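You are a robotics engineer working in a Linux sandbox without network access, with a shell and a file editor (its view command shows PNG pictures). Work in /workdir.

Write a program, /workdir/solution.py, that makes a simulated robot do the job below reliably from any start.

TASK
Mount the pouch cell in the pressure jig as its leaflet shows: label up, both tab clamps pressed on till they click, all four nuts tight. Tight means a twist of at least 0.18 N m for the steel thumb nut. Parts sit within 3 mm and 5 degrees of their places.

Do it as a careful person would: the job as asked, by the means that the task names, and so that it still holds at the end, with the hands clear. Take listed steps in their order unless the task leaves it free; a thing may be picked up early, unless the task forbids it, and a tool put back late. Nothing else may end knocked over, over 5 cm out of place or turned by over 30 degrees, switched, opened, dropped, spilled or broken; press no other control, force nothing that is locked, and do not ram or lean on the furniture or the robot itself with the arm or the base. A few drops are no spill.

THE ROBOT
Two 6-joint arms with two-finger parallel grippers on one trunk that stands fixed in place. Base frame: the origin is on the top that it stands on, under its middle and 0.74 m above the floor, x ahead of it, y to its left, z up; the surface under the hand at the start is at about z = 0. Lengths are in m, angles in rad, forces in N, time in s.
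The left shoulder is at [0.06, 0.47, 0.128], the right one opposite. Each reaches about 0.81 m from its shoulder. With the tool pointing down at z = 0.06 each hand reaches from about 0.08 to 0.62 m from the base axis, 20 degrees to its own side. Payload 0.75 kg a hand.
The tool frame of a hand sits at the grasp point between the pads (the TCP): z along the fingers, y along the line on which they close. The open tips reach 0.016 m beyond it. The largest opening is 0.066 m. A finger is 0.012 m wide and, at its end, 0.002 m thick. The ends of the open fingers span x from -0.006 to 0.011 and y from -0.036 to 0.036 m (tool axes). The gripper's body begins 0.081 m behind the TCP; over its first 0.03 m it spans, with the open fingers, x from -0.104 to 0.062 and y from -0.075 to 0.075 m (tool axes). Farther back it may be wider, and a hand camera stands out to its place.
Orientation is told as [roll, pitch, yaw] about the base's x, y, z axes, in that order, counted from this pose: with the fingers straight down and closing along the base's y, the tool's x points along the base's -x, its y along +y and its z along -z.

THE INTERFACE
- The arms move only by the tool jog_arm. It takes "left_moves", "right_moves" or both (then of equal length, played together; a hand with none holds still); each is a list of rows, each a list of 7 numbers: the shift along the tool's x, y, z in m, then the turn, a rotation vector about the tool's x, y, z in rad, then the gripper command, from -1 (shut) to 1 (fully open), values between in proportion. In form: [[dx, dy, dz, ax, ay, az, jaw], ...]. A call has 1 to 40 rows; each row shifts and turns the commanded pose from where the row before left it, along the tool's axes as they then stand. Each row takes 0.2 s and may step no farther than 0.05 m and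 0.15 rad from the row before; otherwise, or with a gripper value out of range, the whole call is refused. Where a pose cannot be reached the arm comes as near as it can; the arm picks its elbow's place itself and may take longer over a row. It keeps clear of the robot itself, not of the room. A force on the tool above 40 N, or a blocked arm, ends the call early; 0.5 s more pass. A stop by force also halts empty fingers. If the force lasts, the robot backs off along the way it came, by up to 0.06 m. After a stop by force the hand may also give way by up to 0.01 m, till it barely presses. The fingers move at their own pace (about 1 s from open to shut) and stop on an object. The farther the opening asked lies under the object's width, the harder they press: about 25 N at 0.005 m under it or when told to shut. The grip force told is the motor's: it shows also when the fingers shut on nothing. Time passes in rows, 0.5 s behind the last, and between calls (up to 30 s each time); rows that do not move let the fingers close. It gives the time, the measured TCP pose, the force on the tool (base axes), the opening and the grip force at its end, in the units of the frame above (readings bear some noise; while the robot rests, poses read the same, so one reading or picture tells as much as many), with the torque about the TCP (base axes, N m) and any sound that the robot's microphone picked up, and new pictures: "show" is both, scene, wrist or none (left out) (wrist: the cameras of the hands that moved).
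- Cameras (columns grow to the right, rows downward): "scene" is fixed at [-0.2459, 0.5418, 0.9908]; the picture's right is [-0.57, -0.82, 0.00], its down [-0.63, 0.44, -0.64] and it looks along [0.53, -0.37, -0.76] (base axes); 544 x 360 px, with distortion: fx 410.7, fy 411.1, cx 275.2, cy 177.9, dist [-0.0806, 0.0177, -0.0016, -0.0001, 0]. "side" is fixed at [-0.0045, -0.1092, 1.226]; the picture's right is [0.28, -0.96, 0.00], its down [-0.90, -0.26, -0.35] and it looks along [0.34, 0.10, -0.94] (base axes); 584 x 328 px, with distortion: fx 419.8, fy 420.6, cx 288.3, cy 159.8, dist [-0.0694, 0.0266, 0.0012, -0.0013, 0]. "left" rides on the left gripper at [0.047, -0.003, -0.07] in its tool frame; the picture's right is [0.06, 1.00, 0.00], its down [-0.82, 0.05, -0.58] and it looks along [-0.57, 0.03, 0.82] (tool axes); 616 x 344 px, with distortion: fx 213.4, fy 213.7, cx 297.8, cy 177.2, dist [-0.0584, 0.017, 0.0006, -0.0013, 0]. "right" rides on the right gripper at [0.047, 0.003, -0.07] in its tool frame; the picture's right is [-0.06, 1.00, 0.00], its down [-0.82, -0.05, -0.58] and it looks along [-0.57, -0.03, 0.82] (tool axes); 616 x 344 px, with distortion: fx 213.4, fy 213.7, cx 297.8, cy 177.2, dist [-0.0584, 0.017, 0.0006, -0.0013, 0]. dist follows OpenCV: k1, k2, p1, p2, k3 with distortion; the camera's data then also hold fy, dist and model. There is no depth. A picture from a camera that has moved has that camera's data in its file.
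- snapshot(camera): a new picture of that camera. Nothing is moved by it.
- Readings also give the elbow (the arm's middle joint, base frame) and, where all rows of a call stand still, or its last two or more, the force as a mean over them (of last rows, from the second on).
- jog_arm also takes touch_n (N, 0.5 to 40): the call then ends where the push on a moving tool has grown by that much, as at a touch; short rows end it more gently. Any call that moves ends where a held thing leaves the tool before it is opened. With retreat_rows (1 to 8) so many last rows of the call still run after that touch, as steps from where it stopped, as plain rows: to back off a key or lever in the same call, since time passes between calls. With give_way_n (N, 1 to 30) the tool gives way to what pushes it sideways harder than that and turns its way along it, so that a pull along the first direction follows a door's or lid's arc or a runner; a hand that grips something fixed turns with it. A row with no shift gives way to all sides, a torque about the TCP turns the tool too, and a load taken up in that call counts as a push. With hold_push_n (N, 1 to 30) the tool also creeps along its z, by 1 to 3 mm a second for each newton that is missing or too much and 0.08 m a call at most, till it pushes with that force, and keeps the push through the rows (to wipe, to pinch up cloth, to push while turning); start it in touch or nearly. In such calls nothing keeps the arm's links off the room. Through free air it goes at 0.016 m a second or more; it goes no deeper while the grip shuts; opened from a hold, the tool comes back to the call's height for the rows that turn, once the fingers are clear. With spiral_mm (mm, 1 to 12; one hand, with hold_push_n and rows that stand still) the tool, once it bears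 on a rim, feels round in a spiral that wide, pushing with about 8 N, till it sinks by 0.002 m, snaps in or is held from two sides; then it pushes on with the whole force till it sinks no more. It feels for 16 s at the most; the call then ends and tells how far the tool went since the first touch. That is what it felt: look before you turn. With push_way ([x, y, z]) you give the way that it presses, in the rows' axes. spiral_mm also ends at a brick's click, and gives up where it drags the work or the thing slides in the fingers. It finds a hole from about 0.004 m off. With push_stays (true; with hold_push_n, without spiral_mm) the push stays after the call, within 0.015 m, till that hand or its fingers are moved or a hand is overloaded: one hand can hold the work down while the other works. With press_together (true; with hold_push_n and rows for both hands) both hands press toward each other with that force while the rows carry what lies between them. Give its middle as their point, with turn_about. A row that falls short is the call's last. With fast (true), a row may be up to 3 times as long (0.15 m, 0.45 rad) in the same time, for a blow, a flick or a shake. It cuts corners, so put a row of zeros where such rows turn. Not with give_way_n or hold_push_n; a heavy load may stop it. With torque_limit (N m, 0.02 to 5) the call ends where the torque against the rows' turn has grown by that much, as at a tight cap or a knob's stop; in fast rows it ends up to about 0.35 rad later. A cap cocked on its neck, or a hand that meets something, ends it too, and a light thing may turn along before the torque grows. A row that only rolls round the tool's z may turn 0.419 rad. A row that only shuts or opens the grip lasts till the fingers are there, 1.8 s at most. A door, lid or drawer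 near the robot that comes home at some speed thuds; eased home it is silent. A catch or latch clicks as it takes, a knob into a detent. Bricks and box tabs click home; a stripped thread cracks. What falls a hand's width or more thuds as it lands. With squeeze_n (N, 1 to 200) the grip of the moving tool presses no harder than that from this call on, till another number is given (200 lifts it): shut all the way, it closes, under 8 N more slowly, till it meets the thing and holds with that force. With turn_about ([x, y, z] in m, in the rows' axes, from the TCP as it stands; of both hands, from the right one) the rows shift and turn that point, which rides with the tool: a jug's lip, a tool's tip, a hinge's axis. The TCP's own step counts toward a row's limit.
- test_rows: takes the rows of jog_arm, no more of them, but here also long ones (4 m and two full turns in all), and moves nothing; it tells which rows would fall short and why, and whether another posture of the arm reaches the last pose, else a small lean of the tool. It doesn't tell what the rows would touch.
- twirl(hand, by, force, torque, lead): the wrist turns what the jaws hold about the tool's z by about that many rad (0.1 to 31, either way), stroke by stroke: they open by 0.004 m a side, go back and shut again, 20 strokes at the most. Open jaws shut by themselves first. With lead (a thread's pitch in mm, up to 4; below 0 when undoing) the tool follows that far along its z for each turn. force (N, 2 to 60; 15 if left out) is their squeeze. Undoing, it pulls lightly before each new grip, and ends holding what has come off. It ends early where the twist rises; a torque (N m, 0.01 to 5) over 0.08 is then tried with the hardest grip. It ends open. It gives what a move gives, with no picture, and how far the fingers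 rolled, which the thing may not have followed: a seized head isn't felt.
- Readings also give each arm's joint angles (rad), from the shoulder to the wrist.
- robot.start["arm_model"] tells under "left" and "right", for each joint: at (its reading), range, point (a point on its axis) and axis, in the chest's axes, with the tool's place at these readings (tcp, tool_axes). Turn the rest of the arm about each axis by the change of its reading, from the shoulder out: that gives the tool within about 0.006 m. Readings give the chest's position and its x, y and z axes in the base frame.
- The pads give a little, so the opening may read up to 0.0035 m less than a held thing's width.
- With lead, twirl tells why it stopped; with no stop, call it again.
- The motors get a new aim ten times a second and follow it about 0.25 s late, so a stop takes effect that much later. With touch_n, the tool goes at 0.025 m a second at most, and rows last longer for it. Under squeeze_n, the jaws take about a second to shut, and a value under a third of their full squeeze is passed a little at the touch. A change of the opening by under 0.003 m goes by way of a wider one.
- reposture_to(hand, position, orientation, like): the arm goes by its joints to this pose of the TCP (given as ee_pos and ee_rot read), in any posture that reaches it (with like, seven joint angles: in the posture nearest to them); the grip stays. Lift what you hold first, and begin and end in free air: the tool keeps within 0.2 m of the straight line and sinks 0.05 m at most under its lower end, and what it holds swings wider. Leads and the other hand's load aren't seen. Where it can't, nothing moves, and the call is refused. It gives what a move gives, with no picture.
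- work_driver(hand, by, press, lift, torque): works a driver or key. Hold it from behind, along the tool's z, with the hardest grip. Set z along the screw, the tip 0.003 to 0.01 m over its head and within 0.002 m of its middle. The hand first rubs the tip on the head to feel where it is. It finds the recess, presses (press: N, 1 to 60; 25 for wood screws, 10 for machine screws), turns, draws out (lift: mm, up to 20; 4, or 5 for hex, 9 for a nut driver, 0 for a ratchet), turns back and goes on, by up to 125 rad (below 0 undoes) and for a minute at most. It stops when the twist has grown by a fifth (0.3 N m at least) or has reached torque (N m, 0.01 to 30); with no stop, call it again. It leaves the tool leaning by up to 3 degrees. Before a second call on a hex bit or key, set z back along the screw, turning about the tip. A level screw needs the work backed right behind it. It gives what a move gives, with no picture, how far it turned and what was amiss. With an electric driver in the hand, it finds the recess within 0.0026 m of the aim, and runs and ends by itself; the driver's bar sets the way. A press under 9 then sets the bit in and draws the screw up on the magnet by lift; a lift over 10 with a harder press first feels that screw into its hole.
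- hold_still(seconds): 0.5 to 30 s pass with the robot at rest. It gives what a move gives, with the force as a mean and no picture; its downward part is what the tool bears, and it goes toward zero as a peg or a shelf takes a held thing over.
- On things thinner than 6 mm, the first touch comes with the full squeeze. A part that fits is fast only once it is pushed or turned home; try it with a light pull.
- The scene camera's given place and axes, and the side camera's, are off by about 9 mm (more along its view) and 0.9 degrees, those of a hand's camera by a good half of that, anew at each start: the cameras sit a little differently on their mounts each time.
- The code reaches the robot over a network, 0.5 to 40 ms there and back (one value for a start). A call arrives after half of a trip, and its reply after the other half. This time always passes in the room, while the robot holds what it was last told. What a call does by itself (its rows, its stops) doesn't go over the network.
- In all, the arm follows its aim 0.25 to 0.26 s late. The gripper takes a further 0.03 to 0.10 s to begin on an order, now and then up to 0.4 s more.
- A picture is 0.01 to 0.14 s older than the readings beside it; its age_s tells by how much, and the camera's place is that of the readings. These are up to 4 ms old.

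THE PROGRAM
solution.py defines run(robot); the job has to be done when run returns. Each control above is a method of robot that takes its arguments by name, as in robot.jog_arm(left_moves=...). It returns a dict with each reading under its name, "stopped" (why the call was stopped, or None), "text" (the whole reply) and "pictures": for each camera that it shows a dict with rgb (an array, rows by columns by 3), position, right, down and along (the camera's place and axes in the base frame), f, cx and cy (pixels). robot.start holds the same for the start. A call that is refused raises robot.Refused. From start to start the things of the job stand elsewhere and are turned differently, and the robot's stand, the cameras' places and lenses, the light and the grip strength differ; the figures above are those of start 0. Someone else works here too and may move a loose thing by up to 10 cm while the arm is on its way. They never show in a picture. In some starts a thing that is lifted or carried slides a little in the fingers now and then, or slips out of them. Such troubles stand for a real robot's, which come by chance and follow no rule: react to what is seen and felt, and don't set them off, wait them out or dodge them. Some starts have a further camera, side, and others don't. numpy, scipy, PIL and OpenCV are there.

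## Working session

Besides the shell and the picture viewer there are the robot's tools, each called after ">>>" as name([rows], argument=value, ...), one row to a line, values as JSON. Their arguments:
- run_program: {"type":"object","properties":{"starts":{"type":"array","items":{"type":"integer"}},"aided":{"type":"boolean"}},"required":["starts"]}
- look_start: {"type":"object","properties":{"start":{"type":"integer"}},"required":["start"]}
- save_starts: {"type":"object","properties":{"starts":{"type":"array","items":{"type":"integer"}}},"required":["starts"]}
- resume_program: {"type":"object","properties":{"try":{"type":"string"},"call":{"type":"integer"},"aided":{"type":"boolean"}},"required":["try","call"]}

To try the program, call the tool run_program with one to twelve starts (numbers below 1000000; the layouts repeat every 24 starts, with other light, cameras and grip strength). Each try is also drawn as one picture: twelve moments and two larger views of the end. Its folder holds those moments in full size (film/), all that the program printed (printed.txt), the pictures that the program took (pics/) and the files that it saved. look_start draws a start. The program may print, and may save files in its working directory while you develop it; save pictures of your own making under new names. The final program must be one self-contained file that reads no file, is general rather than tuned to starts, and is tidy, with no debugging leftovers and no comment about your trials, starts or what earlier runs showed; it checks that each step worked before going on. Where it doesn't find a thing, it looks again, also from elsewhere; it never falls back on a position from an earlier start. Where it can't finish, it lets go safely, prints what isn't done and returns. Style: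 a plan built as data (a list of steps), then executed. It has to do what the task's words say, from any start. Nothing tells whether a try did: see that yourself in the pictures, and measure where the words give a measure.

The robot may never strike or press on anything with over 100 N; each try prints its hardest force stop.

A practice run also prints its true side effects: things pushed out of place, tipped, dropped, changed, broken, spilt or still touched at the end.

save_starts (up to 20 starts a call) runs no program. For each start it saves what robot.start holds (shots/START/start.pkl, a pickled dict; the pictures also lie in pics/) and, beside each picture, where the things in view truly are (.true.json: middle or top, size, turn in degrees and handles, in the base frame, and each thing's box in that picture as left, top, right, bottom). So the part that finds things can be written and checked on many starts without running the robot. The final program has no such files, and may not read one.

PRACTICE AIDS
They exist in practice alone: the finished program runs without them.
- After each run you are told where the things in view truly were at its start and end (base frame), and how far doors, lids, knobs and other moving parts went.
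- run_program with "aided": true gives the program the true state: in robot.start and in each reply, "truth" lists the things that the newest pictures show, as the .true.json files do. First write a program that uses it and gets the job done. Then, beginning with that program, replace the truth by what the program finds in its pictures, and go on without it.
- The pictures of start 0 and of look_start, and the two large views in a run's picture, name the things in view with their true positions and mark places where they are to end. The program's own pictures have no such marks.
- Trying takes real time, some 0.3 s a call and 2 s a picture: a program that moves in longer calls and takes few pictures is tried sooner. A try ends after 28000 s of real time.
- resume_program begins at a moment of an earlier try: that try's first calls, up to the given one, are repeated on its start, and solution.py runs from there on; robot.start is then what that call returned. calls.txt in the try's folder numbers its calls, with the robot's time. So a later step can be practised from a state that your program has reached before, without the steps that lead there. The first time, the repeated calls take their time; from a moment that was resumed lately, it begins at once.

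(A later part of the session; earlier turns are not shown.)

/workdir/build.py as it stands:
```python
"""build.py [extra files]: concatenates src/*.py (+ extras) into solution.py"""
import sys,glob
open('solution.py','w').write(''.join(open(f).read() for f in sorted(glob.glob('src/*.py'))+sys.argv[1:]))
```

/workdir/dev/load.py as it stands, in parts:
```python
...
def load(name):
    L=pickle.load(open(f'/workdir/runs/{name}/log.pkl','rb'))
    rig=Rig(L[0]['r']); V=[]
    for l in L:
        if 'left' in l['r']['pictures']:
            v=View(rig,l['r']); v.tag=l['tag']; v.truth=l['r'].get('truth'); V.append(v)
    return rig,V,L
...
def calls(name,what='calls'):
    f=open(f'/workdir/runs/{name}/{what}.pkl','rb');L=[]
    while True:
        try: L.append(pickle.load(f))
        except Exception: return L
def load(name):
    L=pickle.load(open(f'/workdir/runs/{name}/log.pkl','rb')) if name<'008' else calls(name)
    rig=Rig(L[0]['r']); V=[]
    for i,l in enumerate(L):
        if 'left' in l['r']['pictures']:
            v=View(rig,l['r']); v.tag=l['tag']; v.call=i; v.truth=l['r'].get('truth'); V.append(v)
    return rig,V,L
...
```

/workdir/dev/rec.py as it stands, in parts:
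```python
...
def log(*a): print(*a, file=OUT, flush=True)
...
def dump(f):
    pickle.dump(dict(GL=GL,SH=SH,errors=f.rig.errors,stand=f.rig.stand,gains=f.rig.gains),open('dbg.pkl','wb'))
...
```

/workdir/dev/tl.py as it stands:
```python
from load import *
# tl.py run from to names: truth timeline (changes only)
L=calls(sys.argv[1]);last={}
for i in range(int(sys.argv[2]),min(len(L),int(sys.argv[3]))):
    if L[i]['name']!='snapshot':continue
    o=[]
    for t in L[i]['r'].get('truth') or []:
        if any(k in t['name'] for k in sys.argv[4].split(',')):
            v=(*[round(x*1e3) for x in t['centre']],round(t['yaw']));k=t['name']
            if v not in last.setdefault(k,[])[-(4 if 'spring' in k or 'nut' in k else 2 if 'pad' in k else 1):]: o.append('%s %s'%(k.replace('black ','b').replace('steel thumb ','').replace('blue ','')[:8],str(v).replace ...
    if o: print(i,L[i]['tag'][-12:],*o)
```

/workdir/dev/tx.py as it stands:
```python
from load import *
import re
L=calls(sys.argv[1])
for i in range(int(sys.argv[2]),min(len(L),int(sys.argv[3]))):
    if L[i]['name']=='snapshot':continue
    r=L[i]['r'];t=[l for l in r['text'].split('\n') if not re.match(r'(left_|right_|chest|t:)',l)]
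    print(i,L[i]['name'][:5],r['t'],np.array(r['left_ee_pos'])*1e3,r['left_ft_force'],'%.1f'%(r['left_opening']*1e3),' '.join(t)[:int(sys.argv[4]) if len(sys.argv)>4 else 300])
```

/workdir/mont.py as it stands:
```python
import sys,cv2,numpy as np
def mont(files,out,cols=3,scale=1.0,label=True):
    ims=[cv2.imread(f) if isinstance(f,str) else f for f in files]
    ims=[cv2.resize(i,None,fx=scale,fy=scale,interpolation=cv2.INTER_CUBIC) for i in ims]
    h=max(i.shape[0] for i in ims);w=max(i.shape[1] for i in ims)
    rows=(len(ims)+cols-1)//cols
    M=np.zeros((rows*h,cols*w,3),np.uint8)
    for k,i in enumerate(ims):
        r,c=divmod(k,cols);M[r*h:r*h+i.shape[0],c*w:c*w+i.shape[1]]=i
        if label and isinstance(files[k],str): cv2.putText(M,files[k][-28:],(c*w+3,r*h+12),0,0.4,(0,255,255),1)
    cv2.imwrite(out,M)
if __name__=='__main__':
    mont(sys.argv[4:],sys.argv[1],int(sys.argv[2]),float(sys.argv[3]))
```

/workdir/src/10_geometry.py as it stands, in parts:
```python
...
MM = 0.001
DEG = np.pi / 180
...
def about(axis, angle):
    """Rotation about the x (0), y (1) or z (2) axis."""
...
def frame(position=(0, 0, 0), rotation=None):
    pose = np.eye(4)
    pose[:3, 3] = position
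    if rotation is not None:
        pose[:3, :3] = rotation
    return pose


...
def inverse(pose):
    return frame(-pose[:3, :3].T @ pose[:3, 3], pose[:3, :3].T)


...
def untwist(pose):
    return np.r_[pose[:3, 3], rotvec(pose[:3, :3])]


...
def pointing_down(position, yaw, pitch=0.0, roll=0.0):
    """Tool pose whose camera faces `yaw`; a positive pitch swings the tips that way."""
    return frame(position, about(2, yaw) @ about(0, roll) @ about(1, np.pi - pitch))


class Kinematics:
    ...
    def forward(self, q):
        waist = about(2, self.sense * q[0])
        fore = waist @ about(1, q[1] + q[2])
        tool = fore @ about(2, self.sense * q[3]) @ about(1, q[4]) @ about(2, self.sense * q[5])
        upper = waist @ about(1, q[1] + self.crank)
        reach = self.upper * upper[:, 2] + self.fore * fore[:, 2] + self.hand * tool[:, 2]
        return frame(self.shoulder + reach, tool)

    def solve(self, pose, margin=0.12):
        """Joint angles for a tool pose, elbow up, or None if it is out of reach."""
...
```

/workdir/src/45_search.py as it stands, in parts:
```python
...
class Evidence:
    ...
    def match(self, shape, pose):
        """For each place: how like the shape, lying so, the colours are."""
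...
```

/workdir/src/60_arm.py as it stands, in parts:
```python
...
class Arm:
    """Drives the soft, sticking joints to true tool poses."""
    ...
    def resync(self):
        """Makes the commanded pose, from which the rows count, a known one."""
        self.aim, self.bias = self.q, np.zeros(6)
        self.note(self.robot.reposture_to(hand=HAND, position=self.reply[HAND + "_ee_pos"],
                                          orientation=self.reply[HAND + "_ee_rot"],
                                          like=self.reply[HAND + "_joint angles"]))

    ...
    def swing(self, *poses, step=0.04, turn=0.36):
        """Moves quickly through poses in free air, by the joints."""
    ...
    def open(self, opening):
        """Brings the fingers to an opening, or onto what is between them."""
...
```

View /workdir/v/a.png

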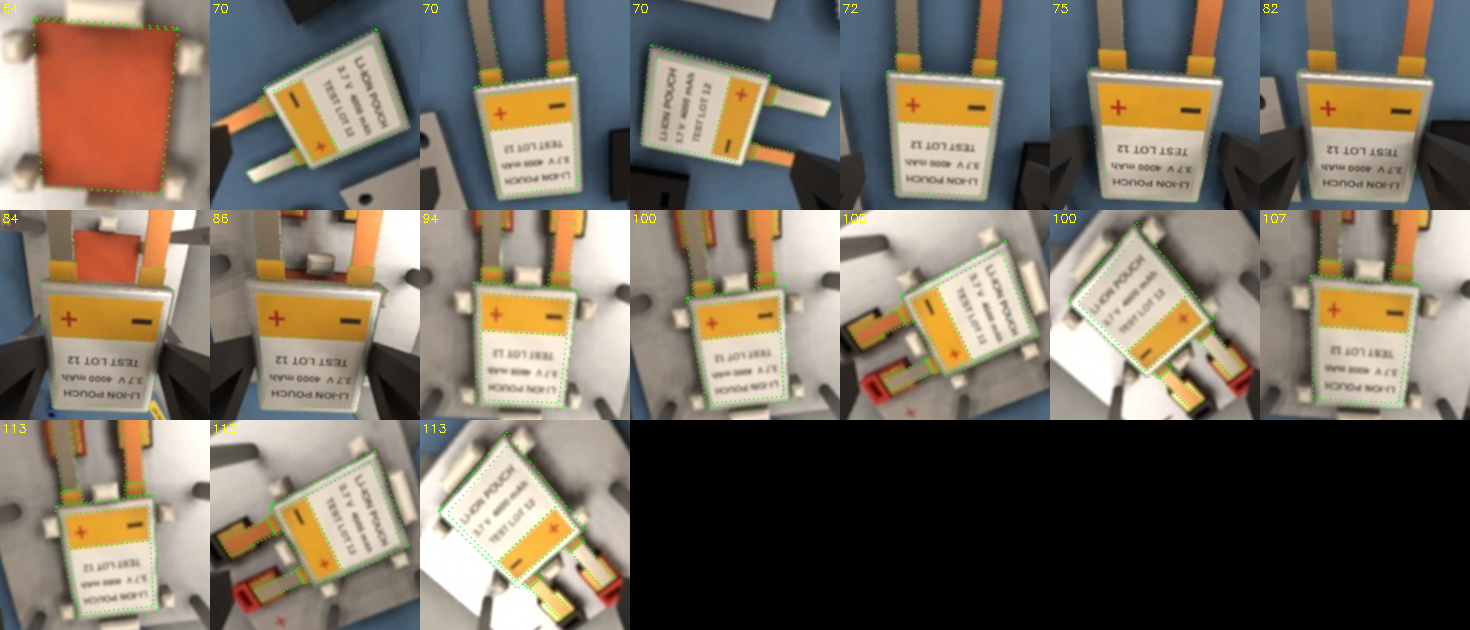

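```bash
cd /workdir && python dev/tl.py 031_start61 1 130 jig,pad,cell | cut -c1-170;  python dev/tl.py 031_start53 1 135 jig,pad | cut -c1-170; grep 'jig base\|^pouch' runs/031_start61/log.txt runs/031_start53/log.txt | head -4;  python dev/tx.py 031_start53 46 56 10
```

```text
3 e table over jig base (180,203,53,-34) silicone (242,361,10,-180) silicone (270,440,10,-90) pouch ce (438,389,11,-92)
52 he lower pad silicone (241,360,45,-180)
54 he lower pad silicone (178,205,131,146) silicone (270,440,10,-90)
56 he lower pad silicone (192,221,61,146)
64 he lower pad silicone (194,222,24,146) silicone (270,440,10,-90)
82 ll, label up pouch ce (437,388,45,-92)
84 ll, label up pouch ce (189,221,132,-34)
86 ll, label up pouch ce (183,205,61,-34)
94 ll, label up pouch ce (183,207,32,-33)
107 ll, label up pouch ce (183,206,32,-33)
123 ll, label up silicone (194,221,24,146)
3 e table over jig base (297,210,56,-90) silicone (135,352,4,-4) silicone (270,440,10,-90)
52 he lower pad jig base (298,210,56,-90) silicone (270,440,43,-90)
54 he lower pad silicone (135,352,4,-4) silicone (339,210,130,-90)
61 he lower pad silicone (319,206,38,-91)
63 he lower pad silicone (135,352,4,-4)
94 he lower pad silicone (138,350,36,-4) silicone (319,206,38,-91)
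96 he lower pad silicone (155,273,45,0)
102 he lower pad silicone (157,272,4,1) silicone (319,206,38,-91)
117 he lower pad silicone (158,271,40,1)
119 he lower pad silicone (300,212,132,-90) silicone (319,206,38,-91)
121 he lower pad silicone (320,212,60,-90)
130 he lower pad silicone (321,211,34,-90) silicone (320,209,26,-90)
runs/031_start61/log.txt:jig base [(array([183.8, 206.4]), 0.41)]
runs/031_start61/log.txt:pouch cell [(array([456.5, 394.2]), 0.56)]
runs/031_start53/log.txt:jig base [(array([300.4, 207.7]), 0.37)]
runs/031_start53/log.txt:pouch cell [(array([380.2, 458.6]), 0.49)]
46 jog_a 77.5 [271.5 440.1  46.3] [-2.4, 0.8, -1.3] 66.0 left joint
47 jog_a 79.1 [271.2 440.   27.2] [0.7, 0.0, -1.8] 66.0 left joint
49 jog_a 81.0 [271.3 440.8  23.1] [-2.2, 0.1, 0.4] 66.0 left joint
50 jog_a 82.9 [271.4 440.7  23.2] [-3.1, 1.5, 0.8] 48.8 left joint
51 jog_a 85.0 [271.7 441.2  60.2] [2.3, -1.0, 0.0] 48.8 left joint
53 jog_a 89.0 [342.5 212.4 148. ] [-0.9, 0.6, -2.0] 48.8 left joint
55 jog_a 92.6 [321.7 211.2  77.7] [1.8, -1.3, -2.3] 42.0 left joint
```

```bash
cd /workdir && python - <<'EOF'
import sys;sys.path.insert(0,'dev')
from load import *
for s in (52,53,54,55,56,57,59,61,63,69,70,71):
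    F=sorted(glob.glob(f'runs/031_start{s}/state*.pkl'),key=lambda f:int(f.split('state')[1][:-4]))
    o=[]
    for f in (F[0],F[-1]):
        D=pickle.load(open(f,'rb'));P=[b for b in D['bodies'] if b[0]=='jig base'][0]
        o+=[P[1][:3,3]/MM,P[1][:2,2]/DEG]
    print(s,*o,round(P[2],2),D['errors'][:6]/DEG)
EOF
for a in "54 362" "57 278" "69 354" "53 181" "53 228" "61 143"; do set -- $a; echo "## $a"; grep -B8 "TROUBLE.*\[$2\]" runs/031_start$1/log.txt | grep 'inspect\|plan\|settle\|confirm' | cut -c1-130; python dev/tx.py 031_start$1 $(($2-6)) $(($2+1)) 1; done
```

```text
52 [294.8 188.2  21.7] [0. 0.] [294.2 188.1  21.7] [0. 0.] 0.57 [ 0.   0.1  0.5 -1.2 -0.2 -1.6]
53 [322.9 207.6  22. ] [-0. -0.] [322.9 207.6  22. ] [-0. -0.] 0.37 [ 0.   0.4 -0.3  0.9 -0.8 -4.3]
54 [293.9 176.1  22.1] [0.1 0. ] [293.6 178.2  22. ] [0. 0.] 0.45 [ 0.   0.1  0.5 -1.6 -0.4 -0.3]
55 [319.2 212.5  22.2] [-0. -0.] [318.  212.7  22.1] [-0.1 -0.1] 0.45 [ 0.   0.4 -0.2 -1.2  0.8 -0.8]
56 [198.3 227.4  20.1] [-3.1 -0.1] [196.4 224.9  20. ] [-3.1  0. ] 0.49 [-0.   0.1 -0.3 -4.4  2.2 -0.7]
57 [329.2 219.   21.9] [-0. -0.] [329.  220.   21.9] [-0. -0.] 0.44 [-0.  -0.3 -0.3 -4.3 -0.3  1.9]
59 [275.  191.4  21.8] [-0.  0.] [273.1 193.4  21.9] [-0.1 -0.1] 0.53 [ 0.  -0.3 -0.2  0.7 -0.4  0.3]
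61 [195.8 225.2  20.4] [-2.4 -0.4] [195.6 225.3  20.4] [-2.4 -0.5] 0.41 [ 0.  -0.1 -0.  -2.1  0.3  1.5]
63 [322.2 206.   21.6] [0.1 0. ] [322.2 206.1  21.6] [0.1 0. ] 0.45 [ 0.  -0.3 -0.1  1.7 -0.9 -3. ]
69 [212.3 225.4  20.8] [-2.8 -0.1] [211.5 224.   20. ] [-3.5  0.3] 0.56 [ 0.  -0.2  0.  -0.6 -1.2 -3.4]
70 [194.8 180.2  20.6] [-1.8 -0.1] [193.9 179.8  19.6] [-3.7 -0.6] 0.5 [ 0.   0.3 -0.3  1.5 -2.1 -4.7]
71 [325.4 206.4  21.8] [-0.1 -0. ] [325.6 206.7  21.8] [-0.1 -0. ] 0.4 [ 0.  -0.1  0.2  1.4 -2.3  2.3]
## 54 362
 inspect spring [500.1 -72.7  21.5] moved [-0.1 -0.6  0.1] lean 0 score 0.58
 plan None (1.5, 35)
  confirm [-0.3  0.2  0.2] 0.56
  confirm [-0.   0.3  0.1] 0.52
   settle 3 [ 0.9 -0.8  7.1] bias [-1.   1.6  0.6]
356 jog_a 545.2 [495.2 -73.9  58.6] [1.9, -2.5, -0.8] 31.3 l
357 jog_a 546.9 [495.3 -72.5  39.4] [4.5, -5.7, -0.4] 31.3 l
359 jog_a 548.8 [494.7 -73.5  36.1] [-12.8, 16.6, -2.4] 31.3 l
360 jog_a 550.5 [493.7 -71.8  27.1] [16.9, -21.2, -1.6] 31.3 l
361 jog_a 552.9 [495.  -72.8  32.6] [16.5, -21.5, -1.5] 31.3 l
362 jog_a 554.9 [495.5 -73.6  41.3] [10.0, -13.3, 0.6] 31.3 l
## 57 278
 inspect spring [552.8 -44.6  21.4] moved [0.1 0.2 0.6] lean 0 score 0.63
 plan None (1.9, 40)
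  confirm [-0.2 -0.1  0.2] 0.55
  confirm [-0.2  0.6  0.1] 0.38
   settle 3 [ 1.1 -0.5  8.4] bias [ 1.5  0.2 -4.5]
272 jog_a 412.5 [538.8 -45.8  54.5] [-0.1, -0.4, -3.2] 30.8 l
273 jog_a 414.0 [539.3 -46.5  38.1] [-7.1, 6.0, -2.8] 30.8 l
275 jog_a 415.9 [539.3 -46.3  31. ] [-7.4, 7.9, -2.3] 30.8 l
276 jog_a 417.9 [542.9 -46.   32.5] [-5.7, 4.4, -1.9] 30.8 l
277 jog_a 419.8 [540.2 -45.6  29. ] [1.7, -1.3, -3.2] 30.8 l
278 jog_a 421.9 [541.6 -46.5  40.5] [-11.1, 10.9, -0.8] 30.8 l
## 69 354
 inspect spring [338.2 -35.3  21. ] moved [ 0.   0.2 -0. ] lean 0 score 0.64
 plan 0.1 None
  confirm [-0.1 -0.1  0.1] 0.61
  confirm [0.1 0.1 0.2] 0.64
   settle 3 [-0.3 -0.2  5.5] bias [-0.2 -0.5 -3.6]
348 jog_a 517.4 [335.8 -35.   57.9] [-6.7, 11.2, -2.3] 30.9 l
349 jog_a 519.0 [334.  -35.6  38.1] [-8.7, 14.7, -2.3] 30.9 l
351 jog_a 520.9 [334.2 -35.6  27.2] [2.5, -5.4, -1.1] 30.9 l
352 jog_a 523.0 [334.7 -36.3  31. ] [11.1, -19.7, -0.3] 30.9 l
353 jog_a 525.0 [333.8 -35.   30.5] [-4.1, 5.8, -4.4] 30.9 l
354 jog_a 527.0 [334.4 -36.2  38. ] [-7.7, 12.2, -4.0] 30.9 l
## 53 181
 inspect silicone pad [323.6 207.7  34.4] moved [-0.1  0.2  0.5] lean 2 score 0.50
 plan None (14.4, 2)
  confirm [ 0.2 -0.  -0.1] 0.47
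  confirm [-0.3 -0.3 -0.1] 0.51
TROUBLE lay in the lower pad the arm did not get through: stopped in row 7 (left hand): the force on the tool passed its limit at 
176 jog_a 294.0 [323.2 197.6  90.1] [-0.3, 0.0, -0.5] 66.0 l
178 jog_a 295.7 [322.  196.4  74.4] [-1.9, 3.8, -2.8] 66.0 l
179 jog_a 297.3 [323.1 194.5  60.5] [-0.7, -0.4, 12.2] 64.9 l
181 jog_a 299.3 [323.1 194.1  60.5] [1.0, -0.2, 1.0] 65.9 l
## 53 228
TROUBLE lay in the lower pad the arm did not get through: stopped in row 6 (left hand): the force on the tool passed its limit at 
 inspect silicone pad [323.9 207.4  34.3] moved [ 0.1 -0.  -0.1] lean 2 score 0.46
 plan None (14.8, 15)
  confirm [ 0.2  0.6 -0.2] 0.60
  confirm [0.1 0.1 0.1] 0.55
   settle 3 [ 3.9 -0.5  6.7] bias [-10.    4.3 -10. ]
222 jog_a 414.6 [323.9 201.6  76.7] [-4.7, 5.9, -1.4] 66.0 l
223 jog_a 416.2 [325.7 198.   60.8] [-1.1, 0.3, 9.0] 65.6 l
225 jog_a 418.3 [327.5 198.8  57.2] [-1.8, 2.4, 17.5] 65.9 l
226 jog_a 420.2 [327.4 198.9  57.3] [2.8, -1.9, 21.8] 65.9 l
227 jog_a 422.2 [327.5 199.7  57.5] [4.5, -2.7, 18.1] 65.9 l
228 jog_a 424.1 [327.4 200.2  57.6] [10.5, -6.6, 18.2] 65.9 l
## 61 143
 inspect pouch cell [195.4 223.8  32.8] moved [ 0.  -0.2 -0.2] lean 1 score 0.41
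 plan 8.3 (8.3, 1)
  confirm [ 0.5 -0.2 -0.1] 0.39
  confirm [-0.3 -0.2 -0.1] 0.35
TROUBLE lay in the cell, label up the arm did not get through: stopped in row 6 (left hand): the force on the tool passed its limi
138 jog_a 229.5 [188.1 219.   86.8] [-0.3, 2.0, -0.6] 66.0 l
140 jog_a 231.2 [188.9 219.5  68.8] [0.9, -1.4, -0.7] 66.0 l
141 jog_a 232.7 [191.3 217.8  55.9] [-6.3, 9.3, 11.0] 64.6 l
143 jog_a 234.5 [192.1 216.5  54.8] [-3.5, 5.7, -3.5] 64.2 l
```

```bash
cd /workdir && cat > dev/tq.py <<'EOF'
from load import *
import re
L=calls(sys.argv[1]);np.set_printoptions(precision=3)
for i in range(int(sys.argv[2]),min(len(L),int(sys.argv[3]))):
    if L[i]['name']=='snapshot':continue
    r=L[i]['r'];t=[l for l in r['text'].split('\n') if not re.match(r'(left_|right_|chest|t:|left joints allow)',l)]
    R=np.array(L[i]['kw'].get('left_moves',[[0]*7]))
    print(i,L[i]['name'][:3],len(R),R[:,:3].sum(0).round(4)*1e3,(np.array(r['left_ee_pos'])*1e3).round(),np.delete(r['left_joint angles'],2),' '.join(t)[:int(sys.argv[4]) if len(sys.argv)>4 else 300])
EOF
python dev/tq.py 031_start69 348 355; python dev/tq.py 031_start54 357 363; python dev/tq.py 031_start69 858 867 400; python dev/tq.py 031_start57 761 762 700;python dev/tq.py 031_start57 795 796 500; python dev/tq.py 031_start70 46 47 500; python dev/tq.py 031_start70 116 117 500
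```

```text
348 jog 4 [-0.3 -0.  15.9] [336. -35.  58.] [ 1.07   0.969  0.572  0.002  1.628 -0.326] 
349 jog 5 [-0.5 -0.8 21.3] [334. -36.  38.] [ 1.072  0.969  0.639  0.005  1.564 -0.325] 
351 jog 6 [-0.1  0.3  5.3] [334. -36.  27.] [ 1.072  0.984  0.644  0.005  1.548 -0.325] 
352 jog 8 [ 0.4 -0.  -4.5] [335. -36.  31.] [ 1.072  0.984  0.632  0.005  1.557 -0.325] 
353 jog 7 [ 0.5 -0.1 -1. ] [334. -35.  30.] [ 1.072  0.981  0.641  0.003  1.559 -0.325] 
354 jog 7 [-0.1  0.2 -1.7] [334. -36.  38.] [ 1.072  0.976  0.627  0.003  1.569 -0.325] 
357 jog 5 [11.6  0.7 16.5] [495. -72.  39.] [ 0.916  1.011  0.668 -0.101  0.874  0.236] 
359 jog 6 [3.  0.  3.5] [495. -74.  36.] [ 0.918  1.016  0.668 -0.096  0.866  0.239] 
360 jog 6 [1.4 0.4 0.8] [494. -72.  27.] [ 0.918  1.019  0.688 -0.098  0.853  0.236] 
361 jog 9 [-3.5 -0.1 -4.9] [495. -73.  33.] [ 0.918  1.03   0.651 -0.099  0.881  0.234] 
362 jog 7 [-0.4 -0.  -1.4] [496. -74.  41.] [ 0.916  1.016  0.651 -0.096  0.883  0.234] 
858 jog 12 [ 1.1 -1.1  0.3] [258. 249. 113.] [ 0.864 -0.14   2.126 -0.038  1.131  2.086] 
859 jog 6 [1.3 2.6 0.1] [255. 248. 112.] [ 0.873 -0.143  2.131 -0.037  1.129  2.742] 
861 jog 2 [0. 0. 0.] [256. 249. 112.] [ 0.871 -0.143  2.131 -0.042  1.127  2.749] 
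862 jog 12 [ 1.2 -2.   0.1] [256. 249. 112.] [ 0.869 -0.143  2.131 -0.04   1.127  2.726] stopped in row 3 (left hand): the torque grew by the amount asked; the commanded pose is now the measured one
863 jog 6 [ 2.9 -2.4 -4.8] [256. 248. 113.] [ 0.866 -0.143  2.129 -0.035  1.127  2.539] 
864 jog 2 [0. 0. 0.] [257. 248. 113.] [ 0.866 -0.143  2.129 -0.037  1.126  2.539] left hand out of reach, approached as far as the arm can: row 1 (row 1: the arm can't take that pose from this posture; short by 0.0 m and 0.052 rad)
865 jog 2 [0. 0. 0.] [256. 249. 113.] [ 0.866 -0.143  2.129 -0.037  1.129  2.541] 
866 jog 7 [  1.9  -3.9 -51.6] [260. 246. 167.] [ 0.86  -0.197  1.995 -0.03   1.306  2.527] 
761 jog 18 [-66.   95.6  38.1] [114. 352. 100.] [ 0.988 -0.351  2.447  0.101  1.485  0.037] left hand out of reach, approached as far as the arm can: row 15 (row 15: the arm would meet the robot's body; short by 0.016 m and 0.0 rad)
795 jog 18 [-68.   95.8  37.7] [116. 352. 100.] [ 0.955 -0.351  2.443  0.112  1.485  0.058] left hand out of reach, approached as far as the arm can: row 15 (row 15: the arm would meet the robot's body; short by 0.015 m and 0.0 rad)
46 jog 5 [-2.1 -0.1 16.1] [183. 351.  48.] [ 0.881 -0.452  2.655 -0.12   0.916 -1.494] left hand out of reach, approached as far as the arm can: row 3 (row 3: the arm would meet the robot's body; short by 0.004 m and 0.0 rad)
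116 jog 18 [-56.4 -68.2  29.7] [196. 453.  99.] [ 0.297 -0.393  2.461 -0.12   1.429 -0.138] left hand out of reach, approached as far as the arm can: row 15 (row 15: the arm would meet the robot's body; short by 0.006 m and 0.0 rad)
```

```bash
cd /workdir && cat > dev/x_body.py <<'EOF'

def run(robot):
    arm=Arm(robot);K=arm.rig.kinematics;arm.resync();arm.swing(pointing_down(K.shoulder*[1,1,0]+about(2,-.8)@[.26,0,.12],-.8));rng=np.random.default_rng(int(robot.start['left_ee_pos'][0]*1e4));D=[]
    while len(D)<450:
        b=rng.uniform(-1.4,0);P=frame(K.shoulder*[1,1,0]+about(2,b)@[rng.uniform(.09,.2),0,rng.uniform(.015,.09)],about(2,b)@about(0,rng.uniform(-.3,.3))@about(1,np.pi-rng.uniform(-.9,.15))@about(2,rng.uniform(-2.9,2.9)))
        if K.solve(P) is None: continue
        j=float(rng.choice([-1,0,1]))
        r=robot.test_rows(left_moves=[[*untwist(inverse(K.forward(arm.aim))@P).tolist(),j]])
        if len(D)<12: log({k:v for k,v in r.items() if k!='pictures'})
        D.append((P,j,r['text']))
    pickle.dump(D,open('body.pkl','wb'))
EOF
python build.py dev/rec.py dev/x_body.py; python dev/tl.py 031_start69 856 950 jig | cut -c1-100; python dev/tx.py 031_start69 896 907 1
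```

```text
856  nut 2 again jig base (199,202,53,-12)
906  nut 2 again jig base (192,206,53,-19)
944  nut 2 again jig base (185,211,53,-27)
896 jog_a 1484.1 [256.5 249.1 111.8] [2.5, -0.6, -0.9] 42.1 l
898 jog_a 1486.6 [256.1 248.7 111.8] [0.1, 1.5, -0.1] 24.9 l
899 jog_a 1487.6 [256.4 248.  111.6] [2.7, -1.7, 1.1] 24.9 l
900 jog_a 1489.4 [254.2 244.8 112.2] [-2.5, -2.1, -9.2] 25.4 l
901 jog_a 1491.1 [254.3 244.8 112. ] [-1.5, 2.7, -0.9] 40.3 l
902 jog_a 1492.3 [254.6 244.8 111.9] [2.0, -0.7, 1.5] 48.0 l
903 jog_a 1494.3 [258.7 246.6 166.9] [-2.0, 1.9, -2.6] 48.0 l
904 repos 1495.0 [258.7 246.7 166.4] [0.6, -0.4, 3.8] 48.0 
905 jog_a 1497.1 [203.1 205.9 154.5] [-0.6, 2.7, -2.2] 65.9 l
```

>>> run_program(starts=[0], aided=true)

```text
start 0: the program ran to its end; ended at 22 s after 452 calls; force stops 0; side effects: none; picture: runs/032_start0/film.png
truly, at the start (base frame, m): jig base middle [0.307, 0.212, 0.056], turned 14.0 degrees; silicone pad middle [0.108, 0.233, 0.004], turned -144.0 degrees; silicone pad middle [0.156, 0.364, 0.004], turned -3.0 degrees; pouch cell middle [0.4, 0.422, 0.011], turned -37.0 degrees; pressure plate middle [0.475, 0.28, 0.02], turned -90.0 degrees; black top plate middle [0.475, 0.12, 0.021], turned -90.0 degrees; blue spring middle [0.336, 0.089, 0.021], turned -14.0 degrees; blue spring middle [0.174, 0.188, 0.015], turned -28.0 degrees; blue spring middle [0.274, 0.09, 0.021], turned -112.0 degrees; blue spring middle [0.419, -0.055, 0.021], turned -92.0 degrees; black tab clamp middle [0.535, 0.018, 0.016], turned 38.0 degrees; red tab clamp middle [0.299, 0.422, 0.016], turned -95.0 degrees; steel thumb nut middle [0.071, 0.107, 0.007], turned 79.0 degrees; steel thumb nut middle [0.134, 0.13,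 0.007], turned 98.0 degrees; steel thumb nut middle [0.117, -0.058, 0.007], turned 43.0 degrees; steel thumb nut middle [0.505, -0.058, 0.013], turned 144.0 degrees
truly, at the end (base frame, m): jig base middle [0.307, 0.212, 0.056], turned 14.0 degrees; silicone pad middle [0.108, 0.233, 0.004], turned -144.0 degrees; silicone pad middle [0.156, 0.364, 0.004], turned -3.0 degrees; pouch cell middle [0.4, 0.422, 0.011], turned -37.0 degrees; pressure plate middle [0.475, 0.28, 0.02], turned -90.0 degrees; black top plate middle [0.475, 0.12, 0.021], turned -90.0 degrees; blue spring middle [0.336, 0.089, 0.021], turned -14.0 degrees; blue spring middle [0.174, 0.188, 0.015], turned -28.0 degrees; blue spring middle [0.274, 0.09, 0.021], turned -112.0 degrees; blue spring middle [0.419, -0.055, 0.021], turned -92.0 degrees; black tab clamp middle [0.535, 0.018, 0.016], turned 38.0 degrees; red tab clamp middle [0.299, 0.422, 0.016], turned -95.0 degrees; steel thumb nut middle [0.071, 0.107, 0.007], turned 79.0 degrees; steel thumb nut middle [0.134, 0.13, 0.007], turned 98.0 degrees; steel thumb nut middle [0.117, -0.058, 0.007], turned 43.0 degrees; steel thumb nut middle [0.505, -0.058, 0.013], turned 144.0 degrees
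```

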